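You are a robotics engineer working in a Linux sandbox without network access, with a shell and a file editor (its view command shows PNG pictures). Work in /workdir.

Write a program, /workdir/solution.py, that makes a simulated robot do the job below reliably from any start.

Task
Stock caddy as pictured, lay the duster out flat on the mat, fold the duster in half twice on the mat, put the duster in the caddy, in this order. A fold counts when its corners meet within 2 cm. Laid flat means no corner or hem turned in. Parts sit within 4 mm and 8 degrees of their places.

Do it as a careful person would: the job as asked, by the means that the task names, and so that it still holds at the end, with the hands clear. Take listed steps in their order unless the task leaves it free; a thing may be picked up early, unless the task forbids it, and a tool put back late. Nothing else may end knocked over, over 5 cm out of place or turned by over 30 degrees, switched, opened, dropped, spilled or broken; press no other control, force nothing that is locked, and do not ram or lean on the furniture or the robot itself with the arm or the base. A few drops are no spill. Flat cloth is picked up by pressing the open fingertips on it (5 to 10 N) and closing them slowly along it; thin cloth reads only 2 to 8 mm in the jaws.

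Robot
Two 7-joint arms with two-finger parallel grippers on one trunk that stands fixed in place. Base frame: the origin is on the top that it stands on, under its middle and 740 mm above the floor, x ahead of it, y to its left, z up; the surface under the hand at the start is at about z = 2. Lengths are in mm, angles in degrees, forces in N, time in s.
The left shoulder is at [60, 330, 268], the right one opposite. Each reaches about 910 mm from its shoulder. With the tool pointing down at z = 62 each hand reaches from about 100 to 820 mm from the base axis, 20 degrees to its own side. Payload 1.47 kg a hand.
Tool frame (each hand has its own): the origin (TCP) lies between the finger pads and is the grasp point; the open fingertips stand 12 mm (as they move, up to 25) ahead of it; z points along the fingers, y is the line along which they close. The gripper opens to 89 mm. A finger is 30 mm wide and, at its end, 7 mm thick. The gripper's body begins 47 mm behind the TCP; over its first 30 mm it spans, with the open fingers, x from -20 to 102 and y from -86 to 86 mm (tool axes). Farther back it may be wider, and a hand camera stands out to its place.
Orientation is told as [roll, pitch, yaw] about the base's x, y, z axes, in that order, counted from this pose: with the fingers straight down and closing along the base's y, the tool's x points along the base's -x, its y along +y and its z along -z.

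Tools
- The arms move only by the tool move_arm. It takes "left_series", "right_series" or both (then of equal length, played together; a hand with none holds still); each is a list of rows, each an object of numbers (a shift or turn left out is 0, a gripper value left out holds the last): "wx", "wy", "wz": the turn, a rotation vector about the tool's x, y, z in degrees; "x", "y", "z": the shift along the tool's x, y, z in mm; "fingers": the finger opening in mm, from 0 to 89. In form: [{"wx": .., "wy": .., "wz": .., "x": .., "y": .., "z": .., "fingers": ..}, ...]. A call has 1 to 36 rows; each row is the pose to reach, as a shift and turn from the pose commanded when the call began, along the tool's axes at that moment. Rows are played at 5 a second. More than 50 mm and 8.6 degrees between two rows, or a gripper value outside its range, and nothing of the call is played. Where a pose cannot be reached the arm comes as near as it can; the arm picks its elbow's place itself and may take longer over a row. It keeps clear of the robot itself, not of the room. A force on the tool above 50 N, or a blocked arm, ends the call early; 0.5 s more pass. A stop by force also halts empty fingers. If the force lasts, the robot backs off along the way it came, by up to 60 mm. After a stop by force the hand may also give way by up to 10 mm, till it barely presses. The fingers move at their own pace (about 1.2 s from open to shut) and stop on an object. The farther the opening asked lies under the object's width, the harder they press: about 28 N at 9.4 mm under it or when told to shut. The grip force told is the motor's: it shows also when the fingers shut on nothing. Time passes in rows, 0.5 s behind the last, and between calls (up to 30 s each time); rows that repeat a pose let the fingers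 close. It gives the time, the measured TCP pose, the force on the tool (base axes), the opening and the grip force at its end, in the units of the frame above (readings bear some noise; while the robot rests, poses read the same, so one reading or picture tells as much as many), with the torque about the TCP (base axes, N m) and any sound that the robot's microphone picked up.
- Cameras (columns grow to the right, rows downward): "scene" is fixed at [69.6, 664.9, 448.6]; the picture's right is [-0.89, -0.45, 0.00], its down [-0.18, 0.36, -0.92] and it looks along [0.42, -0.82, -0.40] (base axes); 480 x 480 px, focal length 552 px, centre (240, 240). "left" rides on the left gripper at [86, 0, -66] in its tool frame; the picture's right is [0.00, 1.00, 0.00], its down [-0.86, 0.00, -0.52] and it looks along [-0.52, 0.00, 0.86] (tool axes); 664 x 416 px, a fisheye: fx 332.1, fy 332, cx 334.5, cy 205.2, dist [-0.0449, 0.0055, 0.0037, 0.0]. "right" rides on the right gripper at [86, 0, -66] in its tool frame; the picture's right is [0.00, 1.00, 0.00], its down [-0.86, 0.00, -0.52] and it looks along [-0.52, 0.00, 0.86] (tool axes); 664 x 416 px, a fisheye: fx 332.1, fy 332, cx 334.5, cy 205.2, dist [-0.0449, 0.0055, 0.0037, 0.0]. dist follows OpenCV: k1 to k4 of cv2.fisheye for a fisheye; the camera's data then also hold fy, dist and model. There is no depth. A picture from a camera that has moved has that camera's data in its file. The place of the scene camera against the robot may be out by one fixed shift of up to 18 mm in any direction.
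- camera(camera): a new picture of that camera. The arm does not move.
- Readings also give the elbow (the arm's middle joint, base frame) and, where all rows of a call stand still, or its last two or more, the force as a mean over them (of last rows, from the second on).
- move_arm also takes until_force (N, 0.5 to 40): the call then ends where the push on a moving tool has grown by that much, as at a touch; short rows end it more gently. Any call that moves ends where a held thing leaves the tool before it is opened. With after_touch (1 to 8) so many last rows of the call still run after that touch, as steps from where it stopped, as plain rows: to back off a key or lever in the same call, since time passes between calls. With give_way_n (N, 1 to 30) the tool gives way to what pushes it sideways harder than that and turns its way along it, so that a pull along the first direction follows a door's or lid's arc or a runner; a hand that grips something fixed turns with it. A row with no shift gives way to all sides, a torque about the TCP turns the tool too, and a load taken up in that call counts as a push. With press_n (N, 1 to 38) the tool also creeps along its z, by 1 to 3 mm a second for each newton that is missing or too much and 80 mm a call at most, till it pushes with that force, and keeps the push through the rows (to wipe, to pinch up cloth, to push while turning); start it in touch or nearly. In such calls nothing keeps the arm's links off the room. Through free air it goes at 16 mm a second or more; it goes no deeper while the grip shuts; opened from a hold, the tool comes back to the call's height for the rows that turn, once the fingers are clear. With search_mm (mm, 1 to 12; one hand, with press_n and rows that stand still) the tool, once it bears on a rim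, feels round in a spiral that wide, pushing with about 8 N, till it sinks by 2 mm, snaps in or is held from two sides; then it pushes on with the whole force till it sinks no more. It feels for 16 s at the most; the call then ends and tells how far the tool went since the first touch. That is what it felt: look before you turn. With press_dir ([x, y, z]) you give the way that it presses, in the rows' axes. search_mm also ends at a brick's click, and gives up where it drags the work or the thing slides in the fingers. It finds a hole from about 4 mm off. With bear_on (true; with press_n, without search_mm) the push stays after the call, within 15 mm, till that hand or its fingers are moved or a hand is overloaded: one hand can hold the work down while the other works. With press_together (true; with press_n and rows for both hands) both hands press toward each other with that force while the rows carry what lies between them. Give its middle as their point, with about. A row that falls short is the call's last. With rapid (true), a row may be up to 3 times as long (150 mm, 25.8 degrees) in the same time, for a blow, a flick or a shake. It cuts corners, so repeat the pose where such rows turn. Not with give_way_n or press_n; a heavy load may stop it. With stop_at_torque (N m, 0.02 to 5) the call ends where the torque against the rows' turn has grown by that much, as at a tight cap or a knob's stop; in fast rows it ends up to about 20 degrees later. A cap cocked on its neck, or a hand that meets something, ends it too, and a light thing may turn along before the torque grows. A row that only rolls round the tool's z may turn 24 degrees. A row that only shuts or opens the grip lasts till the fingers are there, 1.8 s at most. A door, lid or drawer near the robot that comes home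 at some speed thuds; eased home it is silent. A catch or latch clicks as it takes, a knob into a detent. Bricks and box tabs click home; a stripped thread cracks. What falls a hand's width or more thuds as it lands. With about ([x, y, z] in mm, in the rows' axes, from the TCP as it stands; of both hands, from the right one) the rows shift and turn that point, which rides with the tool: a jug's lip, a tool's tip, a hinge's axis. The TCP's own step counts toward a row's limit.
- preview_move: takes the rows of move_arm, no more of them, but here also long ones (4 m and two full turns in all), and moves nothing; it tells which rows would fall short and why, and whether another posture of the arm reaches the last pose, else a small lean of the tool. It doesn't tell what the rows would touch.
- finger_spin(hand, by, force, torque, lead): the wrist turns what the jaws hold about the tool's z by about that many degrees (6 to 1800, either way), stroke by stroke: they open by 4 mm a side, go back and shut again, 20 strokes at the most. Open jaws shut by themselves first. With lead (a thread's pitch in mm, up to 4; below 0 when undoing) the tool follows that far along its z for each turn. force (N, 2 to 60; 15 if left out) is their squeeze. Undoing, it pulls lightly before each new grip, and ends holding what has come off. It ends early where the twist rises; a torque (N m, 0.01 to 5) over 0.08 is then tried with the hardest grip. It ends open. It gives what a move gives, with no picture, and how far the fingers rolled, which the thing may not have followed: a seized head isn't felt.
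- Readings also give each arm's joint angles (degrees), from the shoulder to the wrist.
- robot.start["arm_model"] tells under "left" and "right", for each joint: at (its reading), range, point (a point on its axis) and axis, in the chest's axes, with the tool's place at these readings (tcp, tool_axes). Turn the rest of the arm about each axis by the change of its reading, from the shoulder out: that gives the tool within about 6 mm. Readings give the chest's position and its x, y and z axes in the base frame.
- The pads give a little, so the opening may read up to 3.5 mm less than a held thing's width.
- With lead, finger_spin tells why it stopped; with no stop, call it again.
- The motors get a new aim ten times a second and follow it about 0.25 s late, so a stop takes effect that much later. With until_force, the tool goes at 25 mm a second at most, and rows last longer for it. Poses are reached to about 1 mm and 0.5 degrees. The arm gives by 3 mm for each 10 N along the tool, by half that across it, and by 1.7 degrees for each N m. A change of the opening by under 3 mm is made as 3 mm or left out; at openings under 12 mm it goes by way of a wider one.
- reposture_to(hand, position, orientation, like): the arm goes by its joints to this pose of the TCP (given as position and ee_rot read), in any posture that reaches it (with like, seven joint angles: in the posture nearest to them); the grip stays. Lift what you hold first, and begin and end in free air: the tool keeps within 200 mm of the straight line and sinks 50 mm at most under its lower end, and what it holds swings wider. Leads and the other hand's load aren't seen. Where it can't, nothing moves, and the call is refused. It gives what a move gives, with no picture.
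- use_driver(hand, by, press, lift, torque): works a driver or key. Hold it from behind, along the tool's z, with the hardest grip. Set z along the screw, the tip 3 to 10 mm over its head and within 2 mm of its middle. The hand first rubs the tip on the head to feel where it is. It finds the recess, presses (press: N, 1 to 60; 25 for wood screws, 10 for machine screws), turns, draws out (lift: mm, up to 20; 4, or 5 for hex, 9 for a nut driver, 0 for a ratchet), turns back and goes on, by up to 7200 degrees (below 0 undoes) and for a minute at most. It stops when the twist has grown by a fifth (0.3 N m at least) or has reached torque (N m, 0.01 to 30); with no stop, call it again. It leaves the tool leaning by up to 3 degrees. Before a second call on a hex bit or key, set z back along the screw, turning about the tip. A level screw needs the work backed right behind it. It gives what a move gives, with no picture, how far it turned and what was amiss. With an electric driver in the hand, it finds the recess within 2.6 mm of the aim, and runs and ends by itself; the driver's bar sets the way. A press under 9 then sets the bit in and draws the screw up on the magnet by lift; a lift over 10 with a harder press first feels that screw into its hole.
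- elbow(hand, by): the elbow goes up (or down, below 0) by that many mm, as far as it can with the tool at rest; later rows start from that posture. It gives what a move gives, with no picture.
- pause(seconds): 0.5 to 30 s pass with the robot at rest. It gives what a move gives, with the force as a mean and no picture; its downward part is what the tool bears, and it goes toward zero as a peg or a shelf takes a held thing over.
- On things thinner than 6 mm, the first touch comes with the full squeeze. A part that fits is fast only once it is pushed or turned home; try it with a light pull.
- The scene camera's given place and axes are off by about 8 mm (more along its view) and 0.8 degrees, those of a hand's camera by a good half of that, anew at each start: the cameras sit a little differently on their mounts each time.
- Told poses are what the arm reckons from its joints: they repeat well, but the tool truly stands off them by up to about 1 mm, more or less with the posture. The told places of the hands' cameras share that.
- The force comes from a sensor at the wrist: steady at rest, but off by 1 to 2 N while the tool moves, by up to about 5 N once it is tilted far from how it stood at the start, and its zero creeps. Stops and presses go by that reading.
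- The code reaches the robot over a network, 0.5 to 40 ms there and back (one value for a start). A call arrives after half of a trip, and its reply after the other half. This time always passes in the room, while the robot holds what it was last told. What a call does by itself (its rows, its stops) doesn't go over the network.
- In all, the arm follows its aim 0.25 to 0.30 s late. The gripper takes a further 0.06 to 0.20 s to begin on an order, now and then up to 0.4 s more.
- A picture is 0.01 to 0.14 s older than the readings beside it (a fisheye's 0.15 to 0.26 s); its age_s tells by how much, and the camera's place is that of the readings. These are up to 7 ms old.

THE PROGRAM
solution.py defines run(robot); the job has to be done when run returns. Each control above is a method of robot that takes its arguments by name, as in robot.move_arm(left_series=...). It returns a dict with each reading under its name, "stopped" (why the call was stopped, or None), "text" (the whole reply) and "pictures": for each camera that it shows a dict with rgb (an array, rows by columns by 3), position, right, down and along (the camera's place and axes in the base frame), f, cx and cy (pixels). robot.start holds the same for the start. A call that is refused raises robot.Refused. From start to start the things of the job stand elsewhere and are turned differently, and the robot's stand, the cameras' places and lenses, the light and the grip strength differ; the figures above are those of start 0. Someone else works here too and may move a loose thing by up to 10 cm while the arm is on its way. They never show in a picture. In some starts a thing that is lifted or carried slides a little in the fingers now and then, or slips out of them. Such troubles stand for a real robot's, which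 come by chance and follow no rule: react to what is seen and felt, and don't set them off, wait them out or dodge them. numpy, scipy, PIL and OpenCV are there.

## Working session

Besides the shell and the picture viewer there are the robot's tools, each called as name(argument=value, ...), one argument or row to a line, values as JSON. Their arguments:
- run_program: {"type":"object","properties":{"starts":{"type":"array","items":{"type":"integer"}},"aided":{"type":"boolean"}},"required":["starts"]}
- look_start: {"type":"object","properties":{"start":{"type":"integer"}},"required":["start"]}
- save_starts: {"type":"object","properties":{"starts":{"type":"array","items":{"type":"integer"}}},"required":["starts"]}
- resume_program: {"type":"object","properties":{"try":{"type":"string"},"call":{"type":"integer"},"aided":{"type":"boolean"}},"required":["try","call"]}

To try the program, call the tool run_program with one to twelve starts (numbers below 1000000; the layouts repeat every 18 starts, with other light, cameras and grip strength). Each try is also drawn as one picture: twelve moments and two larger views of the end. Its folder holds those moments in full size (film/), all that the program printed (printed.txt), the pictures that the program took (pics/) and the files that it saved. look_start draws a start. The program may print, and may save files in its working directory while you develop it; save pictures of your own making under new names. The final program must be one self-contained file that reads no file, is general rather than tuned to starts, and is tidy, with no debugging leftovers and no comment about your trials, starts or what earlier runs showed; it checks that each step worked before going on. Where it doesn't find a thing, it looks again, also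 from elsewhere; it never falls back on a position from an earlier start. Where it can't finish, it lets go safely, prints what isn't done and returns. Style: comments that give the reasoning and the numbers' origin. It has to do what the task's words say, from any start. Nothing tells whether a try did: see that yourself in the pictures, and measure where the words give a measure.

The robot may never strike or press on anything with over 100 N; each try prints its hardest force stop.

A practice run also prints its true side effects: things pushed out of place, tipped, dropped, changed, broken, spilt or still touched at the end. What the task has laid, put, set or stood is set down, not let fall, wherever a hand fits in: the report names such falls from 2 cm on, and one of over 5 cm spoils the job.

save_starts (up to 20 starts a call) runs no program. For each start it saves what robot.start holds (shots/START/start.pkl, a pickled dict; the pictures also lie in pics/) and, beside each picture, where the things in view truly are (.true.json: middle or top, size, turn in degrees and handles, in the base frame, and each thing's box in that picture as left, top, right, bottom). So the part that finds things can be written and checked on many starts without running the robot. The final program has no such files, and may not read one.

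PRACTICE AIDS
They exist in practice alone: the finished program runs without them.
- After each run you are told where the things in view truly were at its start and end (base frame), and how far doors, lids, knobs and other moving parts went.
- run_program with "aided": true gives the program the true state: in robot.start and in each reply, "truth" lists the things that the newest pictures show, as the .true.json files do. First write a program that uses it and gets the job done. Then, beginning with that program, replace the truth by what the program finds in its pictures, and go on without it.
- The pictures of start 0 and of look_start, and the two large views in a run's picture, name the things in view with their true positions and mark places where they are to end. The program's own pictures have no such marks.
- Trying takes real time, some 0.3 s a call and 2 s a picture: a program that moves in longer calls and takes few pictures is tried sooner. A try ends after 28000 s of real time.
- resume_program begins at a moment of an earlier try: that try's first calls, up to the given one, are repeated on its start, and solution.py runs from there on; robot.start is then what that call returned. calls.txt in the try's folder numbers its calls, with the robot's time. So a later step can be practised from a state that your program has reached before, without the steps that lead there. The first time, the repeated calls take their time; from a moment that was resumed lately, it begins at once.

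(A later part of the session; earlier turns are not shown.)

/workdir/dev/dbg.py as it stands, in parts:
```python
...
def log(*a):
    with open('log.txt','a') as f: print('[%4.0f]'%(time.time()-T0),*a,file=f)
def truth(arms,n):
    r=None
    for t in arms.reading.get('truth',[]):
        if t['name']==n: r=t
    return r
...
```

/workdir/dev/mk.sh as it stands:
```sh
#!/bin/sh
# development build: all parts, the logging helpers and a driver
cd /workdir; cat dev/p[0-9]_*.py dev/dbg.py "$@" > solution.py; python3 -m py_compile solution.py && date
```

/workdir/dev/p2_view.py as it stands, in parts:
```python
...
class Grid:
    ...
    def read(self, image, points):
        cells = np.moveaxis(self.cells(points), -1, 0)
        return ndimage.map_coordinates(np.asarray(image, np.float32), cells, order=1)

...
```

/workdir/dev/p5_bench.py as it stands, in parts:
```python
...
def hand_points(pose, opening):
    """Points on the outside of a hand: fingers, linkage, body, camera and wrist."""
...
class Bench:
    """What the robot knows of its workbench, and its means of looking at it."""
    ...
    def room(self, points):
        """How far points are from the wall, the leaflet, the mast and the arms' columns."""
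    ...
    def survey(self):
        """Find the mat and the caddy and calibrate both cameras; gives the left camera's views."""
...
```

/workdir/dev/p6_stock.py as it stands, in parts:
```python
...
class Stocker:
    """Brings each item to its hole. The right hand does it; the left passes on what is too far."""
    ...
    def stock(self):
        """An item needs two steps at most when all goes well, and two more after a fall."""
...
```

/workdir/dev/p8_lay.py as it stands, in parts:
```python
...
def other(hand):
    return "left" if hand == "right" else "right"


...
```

```bash
cd /workdir/dev; cat p6_stock.py dbg.py e6.py
```

```text
# ---------------------------------------------------------------------------------------------
# Stocking the caddy
# ---------------------------------------------------------------------------------------------

CARRY_Z = 150.0   # a carried item's foot passes 30 mm over the tallest item in the caddy
JAW_PLAY = 18.0   # the jaws come down this much wider than the item
GOOD_FIT = 0.42   # the overlap from which a sighting counts; true ones reach 0.5 to 0.9
HOLE_DEPTH = CADDY_TOP - CADDY_FLOOR


class Stocker:
    """Brings each item to its hole. The right hand does it; the left passes on what is too far."""

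    def __init__(self, bench, views):
        self.bench, self.arms = bench, bench.arms
        self.filled = set()
        self.seen = {}
        self.note(views)

    def floor(self, point):
        return MAT_Z if (np.abs(self.bench.mat.local(point)) < MAT_SIZE / 2).all() else 0.0

    def open_table(self, point):
        """Whether a loose item can be there: not in the leaflet, which shows look-alikes, nor in the holes."""
        x, y = self.bench.mat.local(point)
        in_leaflet = x > LEAFLET_FOOT and LEAFLET_SIDES[0] < y < LEAFLET_SIDES[1] - 40
        in_holes = (np.abs(self.bench.caddy.local(point)) < (35, 115)).all()
        in_reach = min(self.arms.radius(h, point) for h in HANDS) < FARTHEST + 100
        return x < WALL and in_reach and not in_leaflet and not in_holes

    def loose(self):
        return [item for item in ITEMS if item.hole not in self.filled]

    def note(self, views):
        """Take the best sighting of each loose item in these views; gives the items seen."""
        found = {item: find_item(views, item, self.open_table, self.floor) for item in self.loose()}
        fresh = {item: sighting for item, sighting in found.items() if sighting.score > GOOD_FIT}
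        for item,s in found.items(): logitem(self.arms,item,s)  #DBG
        self.seen.update(fresh)
        return fresh

    def search(self, item):
        """Look over the table from several sides; true as soon as the item shows."""
        self.seen.pop(item, None)
        for hand, aside, yaw in (("right", (60, 60), -270), ("left", (60, 620), 270), ("left", (-20, 380), 20),
                                 ("left", (220, 400), 180), ("right", (60, -60), -180), ("right", (40, -240), -90)):
            self.bench.park(other(hand))
            goal = camera_pose(at_height(self.bench.mat.world(aside), 400.0), yaw, 8.0)
            try:
                self.bench.travel(hand, goal, TRAVEL_Z, fingers=OPEN)
            except Trouble as why:
                print(f"Looking from where the hand got to: {why}")
            if item in self.note([self.bench.look(hand)]):
                return True
        return False

    def lies(self, item):
        return self.seen[item].axis[2] < 0.5

    def grasp_pose(self, item, foot, yaw):
        return Pose(foot + UP * (item.grip + tip_reach(item.width)), yaw)

    def grasps(self, item):
        """The poses that take the item: a standing one from any side, a lying one across its axis."""
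        foot, axis, _ = self.seen[item]
        if not self.lies(item):
            return [self.grasp_pose(item, foot, yaw) for yaw in range(0, 360, 10)]
        middle = foot + 0.4 * item.height * axis
        z = self.floor(middle) + 4 + tip_reach(item.width)
        return [Pose(at_height(middle, z), heading(axis) + side) for side in (0, 180)]

    def clearance(self, item, pose):
        """The room that the open hand has at a pose, from the furniture and the other items."""
        points = hand_points(pose, item.width + JAW_PLAY)
        return min([self.bench.room(points),
                    *(room_from(points, near, *seen[:2]) for near, seen in self.seen.items() if near != item)])

    def plan_grasp(self, item, hovering):
        """The hand and the pose that take the item with most room. A hand that hovers over it is preferred."""
        options = []
        for hand in HANDS:
            for pose in (self.arms.unwound(hand, grasp) for grasp in self.grasps(item)):
                here = hand == hovering and abs(pose.yaw - self.arms.aim[hand].yaw) < 5 + 15 * self.lies(item)
                farthest = FARTHEST + (15 if hand == "left" else -25) + 15 * here
                wrist = self.arms.wrist(hand, pose.position, pose.yaw)
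                if NEAREST < self.arms.radius(hand, pose.position) < farthest and wrist < WRIST_RANGE:
                    room = self.clearance(item, pose)
                    # More than 15 mm of room is of no use; then the right hand, which saves passing
                    # the item on, and a yaw near the one at the caddy decide.
                    merit = min(room, 15.0) + 8 * (hand == "right") + 11 * (here and room > 3)
                    merit -= abs(abs(pose.yaw) - 240) / 100 + max(wrist - 140, 0) / 5
                    options.append((merit, room, here, hand, pose))
        _, room, here, hand, pose = max(options, key=lambda option: option[0], default=(0, -99, False, None, None))
        if room < -3:
            del self.seen[item]
            raise Trouble(f"no hand can get at the {item.name}")
        return hand, pose, here and dist(pose.position[:2], self.arms.aim[hand].position[:2]) < 15

    def hover(self, item):
        """Bring a hand over the item until a look from there confirms the grasp; gives both."""
        hovering = None
        for _ in range(6):
            if item not in self.seen and not self.search(item):
                raise Trouble(f"the {item.name} was not found")
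            hand, grasp, confirmed = self.plan_grasp(item, hovering)
            log('plan',item.name,hand,round(grasp.yaw),'room %.0f'%self.clearance(item,grasp),confirmed)  #DBG
            if confirmed:
                return hand, grasp
            self.bench.park(other(hand))
            self.bench.move(hand, grasp.at_z(max(i.height for i in ITEMS) + 42), fingers=OPEN)
            hovering = hand
            if item not in self.note([self.bench.look(hand)]):
                hovering = None
                del self.seen[item]
        raise Trouble(f"the {item.name} is not where it seems to be")

    def holds(self, hand, item):
        return abs(self.arms.opening(hand) - item.width) < 0.3 * item.width and self.arms.squeeze(hand) > 3

    def take(self, hand, item, grasp):
        """Come down along the fingers, feeling for anything in the way, and shut them on the item."""
        arms, back = self.arms, -grasp.axes[:, 2]
        above = grasp.moved(back * (arms.aim[hand].position[2] - grasp.position[2]) / back[2])
        del self.seen[item]
        arms.go(hand, above, fingers=item.width + JAW_PLAY)
        if arms.follow({hand: [grasp]}, step=5.0, until_force=6.0):
            arms.set_fingers([hand], item.width - 14)
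        show(arms,hand,'shut')  #DBG
        if not self.holds(hand, item):
            raise Trouble(f"the fingers missed the {item.name}")

    def carry(self, hand, item, goal):
        """Lift the item and bring it over a goal, a grasp pose."""
        above = goal.moved(UP * CARRY_Z)
        self.bench.move(hand, above, above.position[2], step=35.0)
        if not self.holds(hand, item):
            raise Trouble(f"the {item.name} slipped out")

    def set_down(self, hand, item, goal):
        """Lower the item till it touches; it may have slid down in the fingers, so the last 25 mm are felt."""
        self.arms.go(hand, goal.moved(UP * 25), step=30.0)
        self.arms.follow({hand: [goal.moved(UP * -15)]}, step=5.0, until_force=3.0)
        show(self.arms,hand,'set down')  #DBG
        self.let_go(hand, item)

    def let_go(self, hand, item):
        self.arms.set_fingers([hand], item.width + JAW_PLAY)
        now = self.arms.aim[hand]
        clear = now.moved(-80 * now.axes[:, 2])
        self.arms.go(hand, clear, clear.at_z(max(clear.position[2], 165.0)))

    def free_spot(self, item, spots):
        """The first of these places on the mat with no other item near."""
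        places = [at_height(self.bench.mat.world(spot), MAT_Z) for spot in spots]
        return max(places, key=lambda place: min(
            [130.0, *(dist(place, seen.foot) for near, seen in self.seen.items() if near != item)]))

    def stand(self, hand, item):
        """Stand the item on the mat, where both hands have room, to be gripped afresh."""
        foot = self.free_spot(item, ((50, 110), (-40, 130), (50, 20)))
        goals = [self.arms.unwound(hand, self.grasp_pose(item, foot, yaw)) for yaw in range(0, 360, 10)]
        goal = min(goals, key=lambda pose: abs(pose.yaw - self.arms.aim[hand].yaw) + 30 * max(
            25 - min(self.clearance(item, pose), self.arms.ease(hand, pose)), 0))
        self.carry(hand, item, goal)
        self.set_down(hand, item, goal)
        self.seen[item] = Sighting(foot, UP, 1.0)

    def ready_to_raise(self, item):
        """Whether a lying item is on the mat's middle with its top to the left."""
        foot, axis, _ = self.seen[item]
        return abs(wrap(heading(axis) - 90)) < 25 and (np.abs(self.bench.mat.local(foot) - (50, 0)) < 70).all()

    def lay_ready(self, hand, item, grasp):
        """Take a lying item straight from above and lay it where there is room to raise it."""
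        foot, axis, _ = self.seen[item]
        place = self.free_spot(item, ((60, 40), (20, 10), (100, 10)))
        goal = Pose(at_height(place, grasp.position[2] - self.floor(grasp.position) + MAT_Z),
                    grasp.yaw + 90 - heading(axis))
        self.take(hand, item, grasp)
        self.carry(hand, item, goal)
        self.set_down(hand, item, goal)
        along = np.array([0.0, 1.0, 0.0])
        self.seen[item] = Sighting(place + UP * item.width / 2 - 0.4 * item.height * along, along, 1.0)

    def raise_up(self, item):
        """Take a lying item with the hand leaning 50 degrees over its top; a quarter turn then stands it up."""
        foot, axis, _ = self.seen[item]
        height = 0.7 * item.grip + 12
        # The leaning finger's lowest corner is 19 mm under the pad's middle, which is 11 mm ahead of the TCP.
        pad = at_height(foot + height * axis, MAT_Z + 22)
        grasp = Pose(pad, heading(axis), lean_toward(-axis, 50))
        grasp = grasp.moved(-11 * grasp.axes[:, 2])
        self.bench.park("left")
        self.bench.move("right", grasp.moved(-70 * grasp.axes[:, 2]), fingers=item.width + JAW_PLAY)
        self.take("right", item, grasp)
        upright = turn(90 * np.cross(axis, UP))
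        place = at_height(foot, MAT_Z)
        goal = Pose.from_axes(place + upright @ (grasp.position - foot), upright @ grasp.axes)
        self.arms.go("right", grasp.moved(UP * 90), goal.moved(UP * 60), step=25.0)
        self.set_down("right", item, goal)
        self.seen[item] = Sighting(place, UP, 1.0)

    def check_caddy(self, view, caddy):
        """Correct a guess at the caddy's place by the rims of its empty holes; false if they are not there."""
        for reach in (4.0, 2.0):
            rims = hole_rims(view, caddy, reach, self.filled)
            if len(rims[1]) < 14:
                return False
            # Two holes or fewer tell the caddy's turn less well than it is known already.
            free = 3 if len(set(rims[1])) > 2 else 2
            fit = least_squares(lambda p: softened(off_hole_rims(view, rims, Frame(*p, *caddy[free:])), 0.3),
                                caddy[:free])
            caddy = Frame(*fit.x, *caddy[free:])
        log('caddy',np.array(caddy)-self.bench.caddy,len(rims[1]),round(np.median(np.abs(fit.fun)),2))  #DBG
        if np.median(np.abs(fit.fun)) > 0.4:
            return False
        self.bench.caddy = caddy
        return True

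    def seat_pose(self, item):
        """The jaws close across the row of holes, and the camera is on the side of the empty ones."""
        caddy = self.bench.caddy
        return self.grasp_pose(item, at_height(hole_places(caddy)[item.hole], CADDY_FLOOR), caddy.angle + 90)

    def over_hole(self, item):
        """Hold the item over its hole, wherever the caddy now is."""
        for _ in range(3):
            self.carry("right", item, self.seat_pose(item))
            if self.check_caddy(self.bench.look("right"), self.bench.caddy):
                return
            self.bench.relocate_caddy()
        raise Trouble("the caddy's holes were not found")

    def insert(self, item):
        """Lower the item into its hole; false if it keeps landing on the rim."""
        arms = self.arms
        self.over_hole(item)
        seat = self.seat_pose(item)
        arms.go("right", seat.moved(UP * (HOLE_DEPTH + 18)), step=30.0)
        for _ in range(6):
            arms.call("pause", seconds=0.5)
            idle = arms.torque("right")
            arms.follow({"right": [seat.moved(UP * -6)]}, step=5.0, until_force=4.0)
            show(arms,'right','touch %s'%(arms.pose('right').position-seat.position).round(1))  #DBG
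            # The holes are only 1.5 mm wider than the items: a light push gets a foot past the edge.
            for _ in range(3):
                before = arms.pose("right").position[2]
                if before > seat.position[2] + 2:
                    arms.press({"right": [{"z": 0.0}] * 4}, 5.0)
                    show(arms,'right','push %s %s'%((arms.pose('right').position-seat.position).round(1),arms.torque('right')-idle))  #DBG
                if arms.pose("right").position[2] > before - 3:
                    break
            if not self.holds("right", item):
                raise Trouble(f"the {item.name} slipped out")
            if arms.pose("right").position[2] < seat.position[2] + HOLE_DEPTH / 2:
                self.let_go("right", item)
                return True
            # The torque tells on which side the foot stands on the rim; the hole is on the other.
            aside = unit(np.cross(arms.torque("right") - idle, UP))
            arms.go("right", arms.aim["right"].moved(UP * 7))
            seat = seat.moved(1.2 * aside)
            arms.go("right", seat.at_z(arms.aim["right"].position[2]))
        return False

    def seated(self, item):
        """Whether the item shows in its hole, or at least nowhere else."""
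        hole = at_height(hole_places(self.bench.caddy)[item.hole], CADDY_FLOOR)
        seen = ItemFit(self.bench.look("right"), item).refine(lambda p: (at_height(p, CADDY_FLOOR), UP), hole[:2], (3, 3))
        log('seated',item.name,(seen.foot-hole).round(1),round(seen.score,2),(truth(self.arms,item.name) or {}).get('centre'))  #DBG
        if (seen.score > 0.25 and dist(seen.foot, hole) < 8) or not self.search(item):
            self.seen[item] = Sighting(hole, UP, 1.0)
            return True
        return False

    def advance(self, item):
        """Bring the item one step nearer to its hole."""
        hand, grasp = self.hover(item)
        if not self.lies(item):
            self.take(hand, item, grasp)
            if hand == "left" or not self.insert(item):
                self.stand(hand, item)
            elif self.seated(item):
                self.filled.add(item.hole)
        elif self.ready_to_raise(item):
            self.raise_up(item)
        else:
            self.lay_ready(hand, item, grasp)

    def free_hands(self, item):
        """After a mishap: set down what is still held, and rise clear."""
        for hand in HANDS:
            if self.holds(hand, item):
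                self.stand(hand, item)
            elif self.arms.aim[hand].position[2] < 150:
                self.let_go(hand, item)

    def stock(self):
        """An item needs two steps at most when all goes well, and two more after a fall."""
        for item in ITEMS * 2:
            for _ in range(7):
                if item.hole in self.filled:
                    break
                try:
                    self.advance(item)
                except Trouble as why:
                    print(f"Trying again: {why}")
                    log('TROUBLE',why)  #DBG
                    self.free_hands(item)
                    if item not in self.seen and not self.search(item):
                        break
        if self.loose():
            raise Trouble("not in the caddy: " + ", ".join(item.name for item in self.loose()))


import json, time, pickle
T0=time.time()
def log(*a):
    with open('log.txt','a') as f: print('[%4.0f]'%(time.time()-T0),*a,file=f)
def truth(arms,n):
    r=None
    for t in arms.reading.get('truth',[]):
        if t['name']==n: r=t
    return r
def show(arms,h,tag=''):
    L=arms.reading; log(tag,'t=%.1f'%L['t'],h,L[h+'_position'],L[h+'_ee_rot'],'F',L[h+'_force'],'open',L[h+'_opening'],L[h+'_finger_force'],'q',[int(v) for v in L[h+'_joint angles']],arms.stopped or '')
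def dus(arms,tag=''):
    d=truth(arms,'duster')
    if d: log(tag,'t=%.0f'%arms.reading['t'],'own',[[int(v) for v in c] for c in d['own_corners']],'open',d['lies_open'],'top',d['top_z'],{k:v for k,v in d.items() if k not in('name','own_corners','corners','lies_open','top_z','box','centre')} or '')
np.set_printoptions(precision=2,suppress=True,linewidth=250,legacy='1.25')
def resumed(robot,mounts=None,mat=None,caddy=None):
    if 'arm_model' not in robot.start:
        robot.start['arm_model']={'left':{'point':[[60,330,0]]},'right':{'point':[[60,-330,0]]}}
    b=Bench(robot)
    b.mounts['left'][:]=[4.2,-1.46,1.71,-.18,.27,.17]; b.mounts['right'][:]=[7.41,3.21,3.9,-.55,-.43,.15]
    b.mat=Frame(347,-150,0); b.caddy=Frame(410,-484,0)
    return b
def own(arms): return np.array(truth(arms,'duster')['own_corners'])
def xpinch(a,hands,poses,opening,force=7,rows=None,above=40):
    a.go_both({h:[p.at_z(tip_reach(opening)+p.position[2]+above)] for h,p in zip(hands,poses)},fingers=opening)
    a.go_both({h:[p.at_z(tip_reach(opening)+p.position[2]+6)] for h,p in zip(hands,poses)})
    a.follow({h:[p.at_z(tip_reach(opening)-4)] for h,p in zip(hands,poses)},step=5,until_force=3.0)
    for h in hands: show(a,h,'touch')
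    a.press(hands,[{'fingers':float(f)} for f in (rows or [opening,opening*.75,opening*.5,opening*.25,0,0])],force)
    for h in hands: show(a,h,'pinched')
    dus(a)
def xlook(b,c,hand='left',yaw=270,z=450):
    a=b.arms
    other='right' if hand=='left' else 'left'
    p=camera_pose([*(np.array(c[:2])-bearing(yaw+180)*50),z],yaw)
    a.go_both({h:[a.aim[h].at_z(max(a.aim[h].position[2],200))] for h in HANDS})
    a.go_both({hand:[p],other:[Pose([350,-380 if other=='right' else 420,330],a.aim[other].yaw)]},fingers=89)
    v=b.look(hand); s=Sheet(v,find_duster(v)); dus(a,'LOOK area %.0f'%s.area)
    log([(c.point.round(),round(c.angle),round(c.flaw,1)) for c in s.corners])
    return s
def xpinch2(a,poses,opening,force=7,rows=None,above=40):
    a.go_both({h:[p.at_z(max(150,a.aim[h].position[2])),p.at_z(tip_reach(opening)+p.position[2]+8)] for h,p in poses.items()},fingers=opening)
    a.follow({h:[p.at_z(tip_reach(opening)-4)] for h,p in poses.items()},step=5,until_force=3.0)
    for h in poses: show(a,h,'touch')
    a.press(list(poses),[{'fingers':float(f)} for f in (rows or [opening,opening*.5,0,0])],force)
    for h in poses: show(a,h,'pinched')
    dus(a)
def pair(a,mid,u,w,z,yaws,leans=None):
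    "u: from the left hand to the right"
    return {h:Pose([*(np.array(mid)+s*w/2*np.array(u)),z],yaws[h],(leans or {}).get(h,(0,0))) for h,s in zip(HANDS,(-1,1))}
def ways(*ps): return {h:[p[h] for p in ps] for h in ps[0]}
def elbows(a,hands=HANDS):
    for h in hands:
        t=a.reading['t']; e=a.reading[h+'_elbow']
        r=a.call('elbow',hand=h,by=150.0); a.aim[h]=a.pose(h); show(a,h,'elbow %s -> %s %.1fs'%(e,r[h+'_elbow'],r['t']-t))
def leant(p,direction,angle,tip=25.0):
    "the fingers point toward direction; the tips stay"
    q=Pose(p.position,p.yaw,lean_toward(direction,angle))
    return q.moved(tip*(p.axes[:,2]-q.axes[:,2]))
def xlook1(b,c,hand,yaw,z=450):
    a=b.arms
    p=camera_pose([*(np.array(c[:2])-bearing(yaw+180)*50),z],yaw)
    a.go(hand,a.aim[hand].at_z(max(a.aim[hand].position[2],200)),p,fingers=89)
    v=b.look(hand); s=Sheet(v,find_duster(v)); dus(a,'LOOK area %.0f'%s.area)
    log([(c.point.round(),round(c.angle),round(c.flaw,1)) for c in s.corners])
    return s
def inward(s,c): return unit(unit(s.at(c.index+25)-c.point)+unit(s.at(c.index-25)-c.point))

def xslide(f,moves,force=3.0,step=10.0,hold=0):
    "moves: {hand:(from,to,yaw)}"
    a=f.arms
    G={h:a.unwound(h,Pose([*m[0],SHUT_Z],m[2])) for h,m in moves.items()}
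    for h,g in G.items():
        f.move(h,g.at_z(90),least=90,fingers=0); a.square_up(h)
    a.go_both({h:[g.moved(UP*8)] for h,g in G.items()})
    for h,g in G.items(): a.follow({h:[g.moved(UP*-8)]},step=5.0,until_force=2.0)
    n=int(max(dist(m[0],m[1]) for m in moves.values())/step)+1
    series={h+'_series':a.rows(h,[a.aim[h].moved(at_height((np.array(m[1])-m[0])*min(k/n,1),0.)) for k in range(0,n+1+hold)]) for h,m in moves.items()}
    a.call('move_arm',**series,press_n=force)
    for h in moves: a.aim[h]=a.pose(h); show(a,h,'slid')
    dus(a)
    a.go_both({h:[a.aim[h].at_z(90)] for h in moves}); dus(a,'up')
def xsweep(f,h,p,q,yaw,hover=4.0,press=5.0):
    a=f.arms
    g=a.unwound(h,Pose([*p,SHUT_Z+hover],yaw))
    f.move(h,g,least=90,fingers=0)
    a.go(h,g.at([*q,SHUT_Z+hover]),step=10); dus(a,'swept')
    if press:
        a.press([h],[{}]*8,press); show(a,h,'ironed'); dus(a)
    a.go(h,a.aim[h].at_z(90)); dus(a,'up')
def pw(a,tag):
    o=own(a); log(tag,'t %.0f'%a.reading['t'],o.astype(int).tolist(),'AB %.0f DC %.0f AD %.0f BC %.0f AC %.0f BD %.0f'%tuple(dist(o[i],o[j]) for i,j in ((0,3),(1,2),(0,1),(3,2),(0,2),(3,1))),'top',truth(a,'duster')['top_z'],truth(a,'duster')['lies_open'],'open',a.opening('left'),a.opening('right'))
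def logitem(arms,item,s):
    t=truth(arms,item.name)
    if s.score>0.3 and t:
        e=(s.foot+s.axis*item.height/2-t['centre'])[:2]
        if s.score<0.5 or s.axis[2]<.5 or np.abs(e).max()>2.5: log('  see',item.name,'%.2f'%s.score,e.round(1),'LYING' if s.axis[2]<.5 else '')
    elif s.score>0.3: log('  see',item.name,'%.2f'%s.score,s.foot.round(),'LYING' if s.axis[2]<.5 else '')
def run(robot):
    b=Bench(robot)
    views=b.survey(); log('t',b.arms.reading['t'],b.mounts,b.mat,b.caddy)
    s=Stocker(b,views)
    for it,v in s.seen.items(): log(it.name,(v.foot[:2]-truth(b.arms,it.name)['centre'][:2]).round(1),round(v.score,2))
    s.stock()
    pickle.dump((b.mounts,tuple(b.mat),tuple(b.caddy)),open('state.pkl','wb'))
```

```bash
cd /workdir/dev; cat p7_sheet.py p8_lay.py; for f in c17.py c18.py c19.py c20.py c21.py; do echo "## $f"; cat $f; done; cat rep.sh mont.py t5.py lib.py
```

```text
# ---------------------------------------------------------------------------------------------
# Seeing the duster
# ---------------------------------------------------------------------------------------------

SIDE = 272.0     # the duster is square; measured lying flat
CLOTH_Z = 3.0    # the height of its outline where it lies flat

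Corner = namedtuple("Corner", "point inward index angle flaw")


def duster_mask(view):
    return view.colour((36, 60), sat=(0.42, 1.0), val=(0.08, 9.0))


def find_duster(view):
    """The middle of the largest yellow patch on the table, or None."""
    found = patches(TABLE.draw(view, duster_mask(view), 15.0) > 0.5, 4000 / TABLE.cell ** 2)
    return TABLE.points[found[0]].mean(0) if found else None


class Sheet:
    """The duster as a view from above shows it: its outline, its corners and where it lies smooth."""

    def __init__(self, view, middle, z=CLOTH_Z):
        self.view = view
        self.grid = grid = Grid(middle - 300, middle + 300, 1.0)
        rgb = grid.draw(view, view.rgb, z)
        near = ndimage.binary_dilation(patches(grid.draw(view, duster_mask(view), z) > 0.5, 1)[0], iterations=4)
        # Red less blue, as a share of both, is 0.5 on the cloth in light and shade, and 0 on the table.
        yellow = ndimage.gaussian_filter((rgb[..., 0] - rgb[..., 2]) / (rgb[..., 0] + rgb[..., 2] + 0.02), 0.8)
        self.mask = ndimage.binary_fill_holes(patches(near & (yellow > 0.45 * np.median(yellow[near])), 1)[0])
        self.area = float(self.mask.sum())
        self.middle = grid.points[self.mask].mean(0)
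        self.outline = self.evenly(grid.outline(self.mask))
        self.whole = view.sees(at_height(self.outline + 6 * self.outward(), z)).mean() > 0.98
        # Folds and loose layers show as steps in brightness; the weave averages out over 2 mm.
        inside = ndimage.binary_erosion(self.mask, iterations=3).astype(np.float32)
        light = np.log(rgb[..., 0] + 0.02)
        light = ndimage.gaussian_filter(light * inside, 2.0) / (ndimage.gaussian_filter(inside, 2.0) + 1e-6)
        self.relief = np.hypot(*np.gradient(light)) * inside
        self.corners = self.find_corners()

    @staticmethod
    def evenly(points):
        """A closed outline, smoothed, counterclockwise and with a point every mm."""
        points = ndimage.gaussian_filter1d(points, 1.2, axis=0, mode="wrap")
        if np.sum(leftward(points) * np.roll(points, -1, 0)) < 0:
            points = points[::-1]
        points = np.vstack([points, points[:1]])
        way = np.concatenate([[0], np.cumsum(np.linalg.norm(np.diff(points, axis=0), axis=1))])
        return np.column_stack([np.interp(np.arange(0, way[-1], 1.0), way, points[:, k]) for k in range(2)])

    def at(self, index):
        return self.outline[np.asarray(index, int) % len(self.outline)]

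    def along(self, index, span=8):
        return unit(self.at(np.add(index, span)) - self.at(np.subtract(index, span)))

    def outward(self):
        return -leftward(self.along(np.arange(len(self.outline)), 4))

    def line(self, first, last):
        """The line through a stretch of outline: a point, the direction and how far the stretch strays."""
        points = self.at(np.arange(min(first, last), max(first, last)))
        middle = points.mean(0)
        direction = np.linalg.svd(points - middle, full_matrices=False)[2][0]
        direction *= np.sign(direction @ (self.at(last) - self.at(first)))
        return middle, direction, float(np.std((points - middle) @ leftward(direction)))

    def find_corners(self):
        """The outline's sharp convex bends. `flaw` is small where one looks like the cloth's own corner."""
        index = np.arange(len(self.outline))
        before, after = self.along(index - 7, 6), self.along(index + 7, 6)
        bend = np.degrees(np.arctan2(np.sum(leftward(before) * after, 1), np.sum(before * after, 1)))
        bend = ndimage.gaussian_filter1d(bend, 2.0, mode="wrap")
        corners = []
        for k in np.flatnonzero((bend > 45) & (bend == ndimage.maximum_filter1d(bend, 25, mode="wrap"))):
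            (a, u, stray_a), (b, v, stray_b) = self.line(k + 5, k + 32), self.line(k - 5, k - 32)
            angle = np.degrees(np.arccos(np.clip(u @ v, -1, 1)))
            if 40 < angle < 135:
                point = a + u * np.linalg.solve(np.column_stack([u, -v]), b - a)[0]
                blunt = np.linalg.norm(self.at(np.arange(k - 8, k + 9)) - point, axis=1).min()
                flaw = abs(angle - 90) / 12 + max(blunt - 2.0, 0) / 1.5 + max(stray_a, stray_b) / 1.0
                corners.append(Corner(point, unit(u + v), int(k), angle, flaw))
        return corners

    def roughness(self, point, radius=20.0):
        """The steepest shading round a point, leaving out the worst specks."""
        near = np.linalg.norm(self.grid.points - point, axis=-1) < radius
        return float(np.percentile(self.relief[near], 96))


# ---------------------------------------------------------------------------------------------
# Handling the duster
# ---------------------------------------------------------------------------------------------

PINCH = 30.0        # the opening from which a pleat is pinched up
PINCH_FORCE = 8.0   # within the 5 to 10 N advised
CORNER_INSET = 28.0  # from a corner's tip along its diagonal: both fingertips then stand on the cloth
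SHUT_Z = tip_reach(0) + CLOTH_Z  # the TCP's height with shut fingers on the cloth
CLEAR_Z = 130.0     # an empty hand passes over the duster at this height


def other(hand):
    return "left" if hand == "right" else "right"


class ClothHands:
    """The moves that all work on the duster is made of."""

    def __init__(self, bench):
        self.bench, self.arms = bench, bench.arms

    def move(self, hand, goal, least=CLEAR_Z, **options):
        self.bench.travel(hand, goal, self.bench.transit_height(hand, goal, least), **options)

    def margin(self, hand, pose, opening=OPEN):
        """How far a pose is from the arm's limits, the furniture and the other arm."""
        return min(self.arms.ease(hand, pose), self.bench.room(hand, hand_points(pose, opening)),
                   self.arms.gap(**{hand: pose}))

    def viewpoint(self, hand, eye):
        """The pose for a view from `eye`, or from near it, that is clear of all else and needs least turning."""
        options = []
        for aside in ((0, 0, 0), (70, 0, 0), (70, -70, 0), (70, 70, 0), (140, 0, 0), (140, -100, 0)):
            for yaw in range(0, 360, 15):
                # With this tilt what lies under the camera shows above the picture's middle, clear of the fingers.
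                tilt = 23.0 + np.degrees(bearing(yaw) @ aside[:2] / eye[2])
                pose = self.arms.unwound(hand, camera_pose(eye + aside, yaw, tilt))
                options.append((abs(pose.yaw - self.arms.aim[hand].yaw) + 3 * np.linalg.norm(aside)
                                + 30 * max(35 - self.margin(hand, pose), 0), pose))
        return min(options, key=lambda option: option[0])[1]

    def look(self, hand, middle, height=430.0):
        """The duster, seen from straight above."""
        for _ in range(3):
            self.move(hand, self.viewpoint(hand, at_height(middle, height)), fingers=OPEN)
            view = self.bench.look(hand)
            found = find_duster(view)
            if found is None:
                raise Trouble("the duster is not in view")
            if dist(found, middle[:2]) < 90:
                break
            middle = found
        sheet = Sheet(view, found)
        dus(self.arms,'LOOK area %.2f'%(sheet.area/SIDE**2))  #DBG
        log([(c.point.round(),round(c.angle),round(c.flaw,1)) for c in sheet.corners])  #DBG
        return sheet

    def corner_grip(self, hand, corner):
        """The jaws close across the corner's diagonal, with the camera over the cloth."""
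        point = corner.point + CORNER_INSET * corner.inward
        middle = self.arms.mid_yaw(hand, point)
        yaw = np.clip(wrap(heading(-corner.inward), middle), middle - WRIST_RANGE + 10, middle + WRIST_RANGE - 10)
        return Pose(at_height(point, SHUT_Z), yaw)

    def pinch(self, grips, opening=PINCH):
        """Press the open fingertips on the cloth and close them along it; true if all hands hold some."""
        arms = self.arms
        for hand, grip in grips.items():
            self.move(hand, grip.at_z(CLEAR_Z + 40), fingers=opening)
            arms.square_up(hand)
        arms.go_both({h: [grip.moved(UP * 12)] for h, grip in grips.items()})
        arms.call("pause", seconds=0.5)
        idle = {h: arms.torque(h) for h in grips}
        for hand, grip in grips.items():
            arms.follow({hand: [grip.moved(UP * -8)]}, step=5.0, until_force=2.5)
        self.level(idle, opening)
        # The tiny shifts make these timed rows, of 3 mm each, where plain ones would close at full speed.
        closing = [*np.arange(opening - 3, 11, -3.0), 6.0, 0.0, 0.0, 0.0]
        t=arms.reading['t']  #DBG
        arms.press({h: [{"fingers": float(f), "z": 0.01 * k} for k, f in enumerate(closing)] for h in grips}, PINCH_FORCE)
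        for hand in grips: show(arms,hand,'pinched %.1fs'%(arms.reading['t']-t))  #DBG
        # Friction under the fingertips can stall them short of the pleat; they shut once the push is off.
        arms.follow({h: [arms.aim[h].moved(UP * z) for z in (2, 4, 5, 5, 5)] for h in grips}, fingers=0)
        for hand in grips: show(arms,hand,'eased')  #DBG
        dus(arms)  #DBG
        return all(self.holds(hand) for hand in grips)

    def level(self, idle, opening):
        """Tilt the pressing hands till both fingertips bear: a third of a degree lifts one of them off."""
        arms = self.arms
        tilts = dict.fromkeys(idle, 0.0)
        for _ in range(5):
            arms.press({h: [{"wx": tilt}] * 3 for h, tilt in tilts.items()}, PINCH_FORCE)
            # The load's lever, as a share of the way from the middle to a fingertip.
            uneven = {h: (arms.torque(h) - idle[h]) @ arms.aim[h].axes[:, 0] * 1000 / PINCH_FORCE / (opening / 2 + 3)
                      for h in idle}
            log('level',{h:round(u,2) for h,u in uneven.items()},[arms.force(h)[2] for h in idle])  #DBG
            tilts = {h: float(0.4 * share) if abs(share) > 0.45 else 0.0 for h, share in uneven.items()}
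            if not any(tilts.values()):
                break

    def holds(self, hand):
        return self.arms.opening(hand) > 0.9

    def release(self, hands, opening=PINCH):
        """Open the fingers lightly pressed on the cloth, which spreads the pleat out again."""
        arms = self.arms
        arms.press(dict.fromkeys(hands, [{"fingers": float(f)} for f in (0, opening)]), 3.0)
        for hand in hands: show(arms,hand,'released')  #DBG
        arms.go_both({h: [arms.aim[h].at_z(CLEAR_Z)] for h in hands})
        dus(arms)  #DBG

    def span(self):
        return dist(*(self.arms.aim[h].position[:2] for h in HANDS))

    def both(self, middle, z, line, width, yaws):
        """Poses for both hands `width` apart; `line` is the heading from the right hand to the left."""
        return {h: Pose(at_height(np.asarray(middle) + side * width / 2 * bearing(line), z), yaws[h])
                for h, side in zip(HANDS, (1, -1))}

    def carry(self, *stations, step=28.0):
        self.arms.go_both({h: [station[h] for station in stations] for h in stations[0]}, step=step)

    def tauten(self, most):
        """Draw the hands apart until the cloth between them is just taut; gives their distance."""
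        arms = self.arms
        along = at_height(unit((arms.aim["left"].position - arms.aim["right"].position)[:2]), 0.0)
        room = max(most - self.span(), 2.0) / 2
        arms.follow({h: [arms.aim[h].moved(side * room * along)] for h, side in zip(HANDS, (1, -1))},
                    step=2.5, until_force=1.5)
        for hand in HANDS: show(arms,hand,'taut %.0f'%self.span())  #DBG
        return self.span() - (4.0 if arms.stopped else 0.0)


class Spreader(ClothHands):
    """Opens the heap and lays the duster flat on the mat."""

    def trail(self):
        """Hang the duster from the right hand and draw it out along the table, to the right."""
        arms = self.arms
        x = min(330.0, self.bench.mat.x + 70)
        self.carry({"right": arms.aim["right"].at_z(200)}, {"right": Pose([x, 165, 410], -90)})
        arms.call("pause", seconds=0.5)
        dus(arms,'hanging')  #DBG
        self.carry(*({"right": Pose([x, y, z], -90)} for y, z in ((165, 385), (-170, 45), (-200, SHUT_Z + 6))))
        return self.look("left", (x, 0))

    def hang_askew(self, sheet, tip):
        arms = self.arms
        index = tip.index + 75
        along = sheet.along(index)
        grip = Pose(at_height(sheet.at(index) + 22 * leftward(along), SHUT_Z), wrap(heading(along), 200, 180))
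        self.pinch({"left": grip})
        yaws = {h: arms.aim[h].yaw for h in HANDS}
        far = min(480.0, self.bench.mat.x + 175)
        self.carry(self.both((far - 100, 0), 290, 90, self.span(), yaws))
        width = self.tauten(340)
        dus(arms,'askew'); arms.call('camera',camera='scene')  #DBG
        self.carry(self.both((far, 0), 280, 90, width, yaws))
        arms.call("pause", seconds=0.5)
        self.carry(*(self.both((x, 0), z, 90, width, yaws) for x, z in ((far, 250), (far - 210, 45), (far - 235, SHUT_Z + 6))))
        self.release(["left"])
        return self.look("left", (far - 110, 0))

    def lay_on_mat(self):
        arms, mat = self.arms, self.bench.mat
        yaws = {"left": 255.0, "right": -45.0}
        width = self.span()
        self.carry({h: arms.aim[h].at_z(250) for h in HANDS}, self.both((350, mat.y + 20), 315, 90, width, yaws))
        width = self.tauten(250)
        dus(arms,'hem'); arms.call('camera',camera='scene')  #DBG
        y, end = mat.y + 20, mat.x + 130
        self.carry(self.both((end - 275, y), 315, 90, width, yaws))
        arms.call("pause", seconds=0.5)
        for hand in HANDS: show(arms,hand,'start')  #DBG
        self.carry(*(self.both((x, y), z, 90, width, yaws) for x, z in ((end - 275, 280), (end - 25, 45), (end, SHUT_Z + 6))))
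        dus(arms,'laid'); arms.call('camera',camera='scene')  #DBG
        self.release(HANDS)


## c17.py
def pw(a,tag):
    o=own(a); log(tag,'t %.0f'%a.reading['t'],o.astype(int).tolist(),'AB %.0f DC %.0f AD %.0f BC %.0f AC %.0f BD %.0f'%tuple(dist(o[i],o[j]) for i,j in ((0,3),(1,2),(0,1),(3,2),(0,2),(3,1))),'top',truth(a,'duster')['top_z'])
def run(robot):
    b=resumed(robot); a=b.arms; f=Spreader(b); h='right'
    b.park('left')
    if not f.pinch({h:Pose([405,-120,SHUT_Z+2],-180)},45): b.look(h); return
    f.carry({h:Pose([405,-120,175],-180)},step=20); pw(a,'top'); a.call('camera',camera='scene')
    f.carry(*({h:Pose([380,y,z],-180)} for y,z in ((-50,175),(-80,145),(-190,48),(-215,36))),step=20); pw(a,'down'); b.look(h)
    a.set_fingers([h],20); pw(a,'opened')
    a.go(h,a.aim[h].at_z(130)); pw(a,'up'); a.call('camera',camera='scene')
    f.look(h,(380,-150),250)
## c18.py
def pw(a,tag):
    o=own(a); log(tag,'t %.0f'%a.reading['t'],o.astype(int).tolist(),'AB %.0f DC %.0f AD %.0f BC %.0f AC %.0f BD %.0f'%tuple(dist(o[i],o[j]) for i,j in ((0,3),(1,2),(0,1),(3,2),(0,2),(3,1))),'top',truth(a,'duster')['top_z'],'open',a.opening('left'),a.opening('right'))
def run(robot):
    b=resumed(robot); a=b.arms; f=Spreader(b); h='right'
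    # the left camera watches from the near side
    p=camera_pose((160,20,160),-30,-12)
    b.travel('left',p,250)
    if not f.pinch({h:Pose([400,-120,SHUT_Z-4],-180)},80): b.look(h); return
    a.call('camera',camera='left'); a.call('camera',camera='right')
    for z in (60,110,185):
        f.carry({h:Pose([400,-120,z],-180)},step=15); pw(a,'z%d'%z); b.look('left')
    a.call('camera',camera='scene')
    f.carry(*({h:Pose([400,y,z],-180)} for y,z in ((-50,185),(-80,145),(-190,48),(-215,36))),step=20); pw(a,'down'); b.look(h)
    a.set_fingers([h],25); pw(a,'opened')
    a.go(h,a.aim[h].at_z(130)); pw(a,'up'); a.call('camera',camera='scene')
    b.park('left')
    f.look(h,(400,-150),250)
## c19.py
def pw(a,tag):
    o=own(a); log(tag,'t %.0f'%a.reading['t'],o.astype(int).tolist(),'AB %.0f DC %.0f AD %.0f BC %.0f AC %.0f BD %.0f'%tuple(dist(o[i],o[j]) for i,j in ((0,3),(1,2),(0,1),(3,2),(0,2),(3,1))),'top',truth(a,'duster')['top_z'],'open',a.opening('left'),a.opening('right'),a.reading['right_finger_force'],a.force('right'))
def run(robot):
    b=resumed(robot); a=b.arms; f=Spreader(b); h='right'
    p=camera_pose((165,-15,130),-22,-18)
    b.travel('left',p,250)
    if not f.pinch({h:Pose([400,-120,SHUT_Z-4],-180)},70): b.look(h); return
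    P=a.aim[h]
    a.call('pause',seconds=2); pw(a,'wait')
    a.set_fingers([h],16); pw(a,'16'); a.set_fingers([h],0); pw(a,'regrip'); b.look('left')
    a.set_fingers([h],24); pw(a,'24'); a.go(h,P.moved(UP*8)); a.set_fingers([h],0); pw(a,'regrip higher'); b.look('left')
    a.set_fingers([h],24); a.go(h,P.moved([-25,0,1])); a.set_fingers([h],0); pw(a,'regrip nearer edge'); b.look('left')
    a.set_fingers([h],24); a.go(h,leant(P.moved([-10,0,4]),[0,1],25)); a.set_fingers([h],0); pw(a,'regrip leant'); b.look('left')
    f.carry({h:a.aim[h].moved(UP*50)},step=15); pw(a,'lift'); b.look('left')
    a.set_fingers([h],13); pw(a,'13'); a.set_fingers([h],0); pw(a,'regrip air'); b.look('left')
## c20.py
def run(robot):
    b=resumed(robot); a=b.arms; f=Spreader(b); h='right'
    p=camera_pose((165,-15,130),-22,-18)
    b.travel('left',p,250)
    X=390; Y=-109
    if not f.pinch({h:Pose([X,Y,SHUT_Z],-180)},48): b.look(h); return
    P=a.aim[h]
    b.look('left')
    f.carry({h:Pose([X,Y,90],-180)},step=15); pw(a,'lift'); b.look('left')
    if own(a)[0][1]<-235: return
    b.park('left')
    f.carry({h:Pose([X,Y,185],-180)},step=15); pw(a,'top'); a.call('camera',camera='scene')
    f.carry(*({h:Pose([X-40,y,z],-180)} for y,z in ((-50,185),(-75,150),(-180,52),(-205,40))),step=20); pw(a,'down'); b.look(h)
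    a.set_fingers([h],25); pw(a,'opened')
    a.go(h,a.aim[h].at_z(130)); pw(a,'up'); a.call('camera',camera='scene')
    f.look(h,(370,-150),250)
## c21.py
def run(robot):
    b=resumed(robot); a=b.arms; f=Spreader(b); h='right'
    pw(a,'start')
    b.travel('left',camera_pose((130,-90,110),-25,-18),250); b.look('left')
    P=a.aim[h]
    a.go(h,leant(P.moved([0,-3,-4]),[0,-1],35),step=10); pw(a,'bent'); b.look('left')
    a.set_fingers([h],30); pw(a,'opened')
    a.go(h,a.aim[h].moved(-40*a.aim[h].axes[:,2]),P.at_z(130)); pw(a,'up'); b.look('left')
    a.go(h,P.moved([0,0,0]).at_z(37),fingers=45); pw(a,'down'); b.look('left')
    a.call('move_arm',right_series=[{'fingers':float(v),'z':0.01*k} for k,v in enumerate([39,33,27,21,15,9,0,0,0])]); pw(a,'shut'); b.look('left')
    f.carry({h:P.moved([0,40,90])},step=15); pw(a,'lift'); b.look('left')
    b.park('left')
    X=256; Y=-483
    f.carry({h:Pose([330,-130,215],-180)},{h:Pose([X,Y+108,215],-180)},step=25); pw(a,'over'); a.call('camera',camera='scene')
    f.carry(*({h:Pose([X,Y+y,z],-180)} for y,z in ((100,175),(80,150),(-30,52),(-55,40))),step=20); pw(a,'down'); b.look(h)
    a.set_fingers([h],25); pw(a,'opened')
    a.go(h,a.aim[h].at_z(180)); pw(a,'up'); a.call('camera',camera='scene')
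    f.look(h,(290,-483),250)
#!/bin/sh
# the newest run: its log and a montage of its duster maps
cd /workdir; date; R=${1:-$(ls -d runs/* | tail -1)}; sed 's/stopped in row.*as was asked/STOP/; s/; the commanded pose.*//' $R/log.txt | cut -c1-210
rm -f v/a.png; python3 dev/t6.py $R
import sys,cv2,numpy as np
# mont.py out rowwidth scale files... : packs pictures in rows
out=sys.argv[1]; nc=int(sys.argv[2]); sc=float(sys.argv[3]); fs=sys.argv[4:]
ims=[]
for f in fs:
    im=cv2.imread(f); im=cv2.resize(im,None,fx=sc,fy=sc,interpolation=cv2.INTER_AREA if sc<1 else cv2.INTER_CUBIC)
    if 'runs' in f: cv2.putText(im,f.split('/')[-1][:-4],(3,14),0,.5,(0,0,255),1)
    ims.append(im)
rows=[ims[k:k+nc] for k in range(0,len(ims),nc)]
W=max(sum(i.shape[1] for i in r) for r in rows); M=np.zeros((sum(max(i.shape[0] for i in r) for r in rows),W,3),np.uint8); y=0
for r in rows:
    x=0
    for i in r: M[y:y+i.shape[0],x:x+i.shape[1]]=i; x+=i.shape[1]
    y+=max(i.shape[0] for i in r)
cv2.imwrite(out,M)
import sys; sys.path.insert(0,'dev')
from lib import *
def draw(png,half=230,own=None,mount=None):
    v=View(loadpic(png),MOUNTS['left' if 'left' in png else 'right'] if mount is None else mount)
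    m=find_duster(v); s=Sheet(v,m)
    g=Grid(m-half,m+half,1.0)
    im=u8(g.draw(v,v.rgb,3)).copy()
    rel=u8(np.repeat(s.grid.read(s.relief,g.points)[...,None],3,2)*25)
    P=lambda p:tuple(int(x) for x in g.cells(p)[::-1])
    for p in s.outline[::3]: rel[P(p)[::-1]]=(255,255,0) if max(P(p))<2*half else 0
    for c in s.corners:
        cv2.circle(im,P(c.point),4,(255,0,0),1); cv2.putText(im,'%d %.1f'%(c.angle,c.flaw),P(c.point+[0,6]),0,.45,(0,0,0),1)
    cv2.putText(im,png[5:].replace('/pics','')[:-4]+' %.2f %s'%(s.area/SIDE**2,s.whole),(3,14),0,.45,(0,0,0),1)
    return im,rel,s,P
if __name__=='__main__':
    ims=[]
    for f in sys.argv[1:]: ims+=draw(f)[:2]
    save('v/b.png',ims,min(4,len(ims)))
import glob,json,sys,os
_d=os.path.dirname(os.path.abspath(__file__))
for _f in sorted(glob.glob(_d+'/p[0-9]_*.py')): exec(compile(open(_f).read(),_f,'exec'))
def loadpic(png):
    c=json.load(open(png[:-4]+'.json')); c['rgb']=cv2.imread(png)[:,:,::-1].copy()
    for k in('position','right','down','along'): c[k]=np.array(c[k],float)
    return c
def u8(im): return (np.clip(im,0,1)*255).astype(np.uint8)
def save(name,ims,nc=2):
    H=max(i.shape[0] for i in ims); W=max(i.shape[1] for i in ims)
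    M=np.zeros((H*-(-len(ims)//nc),W*nc,3),np.uint8)
    for k,i in enumerate(ims): M[k//nc*H:k//nc*H+i.shape[0],k%nc*W:k%nc*W+i.shape[1]]=i
    cv2.imwrite(name,M[:,:,::-1])
np.set_printoptions(precision=2,suppress=True,linewidth=200)
def log(*a): print(*a)
MOUNTS={'left':np.array([4.2,-1.46,1.71,-.18,.27,.17]),'right':np.array([7.41,3.21,3.9,-.55,-.43,.15])}
def topdown(png,c,half=220,cell=0.8,z=3,mount=None):
    v=View(loadpic(png),MOUNTS['left' if 'left' in png else 'right'] if mount is None else mount)
    g=Grid(np.array(c[:2])-half,np.array(c[:2])+half,cell)
    return u8(g.draw(v,v.rgb,z)).copy(),g,v
```

View /workdir/start0/pics/000_scene.png

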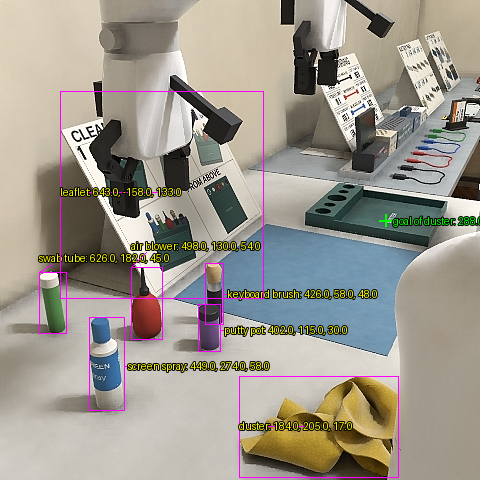

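```bash
cd /workdir; python3 - <<'E'
import re
s=open('dev/p8_lay.py').read()
s=s.replace('''def other(hand):
    return "left" if hand == "right" else "right"


''','')
s=s.replace("self.bench.room(hand, hand_points(pose, opening))","self.bench.room(hand_points(pose, opening))")
open('dev/p8_lay.py','w').write(s)
E
cat > dev/e6.py <<'E'
def run(robot):
    b=Bench(robot)
    views=b.survey(); log('t',b.arms.reading['t'],b.mounts,b.mat,b.caddy)
    s=Stocker(b,views)
    for it,v in s.seen.items():
        t=truth(b.arms,it.name)
        if t: log(it.name,(v.foot[:2]-t['centre'][:2]).round(1),round(v.score,2))
    try: s.stock()
    finally: pickle.dump((b.mounts,tuple(b.mat),tuple(b.caddy)),open('state.pkl','wb'))
    log('done',b.arms.reading['t'])
E
sh dev/mk.sh dev/e6.py; python3 -c "import solution"; ls runs | tail -3; ls shots | head -30
```

```text
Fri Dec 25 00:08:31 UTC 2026
041_start0
042_start0
043_start0
0
1
10
11
12
13
14
15
16
17
2
3
4
5
6
7
8
9
```

run_program(
  starts=[1,9],
  aided=true,
)

```text
start 1: the program ran to its end; ended at 210 s after 118 calls; force stops 0; side effects: none; picture: runs/044_start1/film.png
truly, at the start (base frame, mm): screen spray middle [513.0, 117.0, 58.0], turned -50.0 degrees; swab tube middle [437.0, 57.0, 45.0], turned -144.0 degrees; air blower middle [530.0, 0.0, 54.0], turned -174.0 degrees; keyboard brush middle [448.0, 274.0, 48.0], turned -112.0 degrees; putty pot middle [414.0, -9.0, 30.0], turned -168.0 degrees; duster middle [224.0, 112.0, 17.0], its own corners [[336.0, 105.0, 1.0], [279.0, 57.0, 5.0], [128.0, 122.0, 2.0], [194.0, 207.0, 10.0]], 27% lying open; mat top [347.0, -250.0, 2.0], turned -90.0 degrees; caddy top [288.0, -575.0, 4.0], turned -90.0 degrees; leaflet middle [641.0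, -255.0, 133.0], turned -91.0 degrees; caddy middle [317.0, -575.0, 15.0], turned -90.0 degrees
truly, at the end (base frame, mm): screen spray middle [415.0, -485.0, 62.0], turned -90.0 degrees; swab tube middle [415.0, -528.0, 49.0], turned -163.0 degrees; air blower middle [415.0, -578.0, 58.0], turned 176.0 degrees; keyboard brush middle [415.0, -626.0, 52.0], turned -142.0 degrees; putty pot middle [415.0, -668.0, 34.0], turned 162.0 degrees; duster middle [224.0, 112.0, 17.0], its own corners [[336.0, 105.0, 1.0], [279.0, 57.0, 5.0], [128.0, 122.0, 2.0], [194.0, 207.0, 10.0]], 27% lying open; mat top [347.0, -250.0, 2.0], turned -90.0 degrees; caddy top [288.0, -575.0, 4.0], turned -90.0 degrees; caddy middle [317.0, -575.0, 15.0], turned -90.0 degrees; black plug middle [339.0, -879.0, 6.0], turned -90.0 degrees; red t-shirt middle [348.0, 487.0, 30.0], its own corners (two of the hem, then the upper outer ends) [[313.0, 498.0, 2.0], [323.0, 556.0, 2.0], [304.0, 519.0, 23.0], [383.0, 487.0, 2.0]], the middle of its top edge [381.0, 551.0, 2.0], 21% lying open; black video lead middle [264.0, -925.0, 3.0]

start 9: the program ran to its end; ended at 195 s after 114 calls; force stops 0; side effects: none; picture: runs/044_start9/film.png
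truly, at the start (base frame, mm): screen spray middle [289.0, 102.0, 58.0], turned -68.0 degrees; swab tube middle [301.0, 206.0, 45.0], turned 130.0 degrees; air blower middle [363.0, 276.0, 54.0], turned -91.0 degrees; keyboard brush middle [255.0, 13.0, 48.0], turned -136.0 degrees; putty pot middle [492.0, 124.0, 30.0], turned -142.0 degrees; duster middle [98.0, 125.0, 17.0], its own corners [[162.0, 186.0, 1.0], [172.0, 107.0, 19.0], [18.0, 69.0, 2.0], [10.0, 177.0, 1.0]], 25% lying open; mat top [247.0, -200.0, 2.0], turned -90.0 degrees; caddy top [188.0, -525.0, 4.0], turned -90.0 degrees; leaflet middle [546.0, -220.0, 133.0], turned -90.0 degrees; caddy middle [217.0, -525.0, 15.0], turned -90.0 degrees
truly, at the end (base frame, mm): screen spray middle [314.0, -435.0, 62.0], turned -98.0 degrees; swab tube middle [315.0, -478.0, 49.0], turned 100.0 degrees; air blower middle [315.0, -528.0, 58.0], turned -121.0 degrees; keyboard brush middle [314.0, -576.0, 52.0], turned -166.0 degrees; putty pot middle [314.0, -617.0, 34.0], turned 156.0 degrees; duster middle [98.0, 125.0, 17.0], its own corners [[162.0, 186.0, 1.0], [172.0, 107.0, 19.0], [18.0, 69.0, 2.0], [10.0, 177.0, 1.0]], 25% lying open; mat top [247.0, -200.0, 2.0], turned -90.0 degrees; caddy top [188.0, -525.0, 4.0], turned -90.0 degrees; caddy middle [217.0, -525.0, 15.0], turned -90.0 degrees; black plug middle [239.0, -829.0, 6.0], turned -90.0 degrees; red t-shirt middle [248.0, 537.0, 30.0], its own corners (two of the hem, then the upper outer ends) [[213.0, 548.0, 2.0], [223.0, 606.0, 2.0], [204.0, 569.0, 23.0], [283.0, 537.0, 2.0]], the middle of its top edge [281.0, 601.0, 2.0], 21% lying open; black video lead middle [164.0, -875.0, 3.0]
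```

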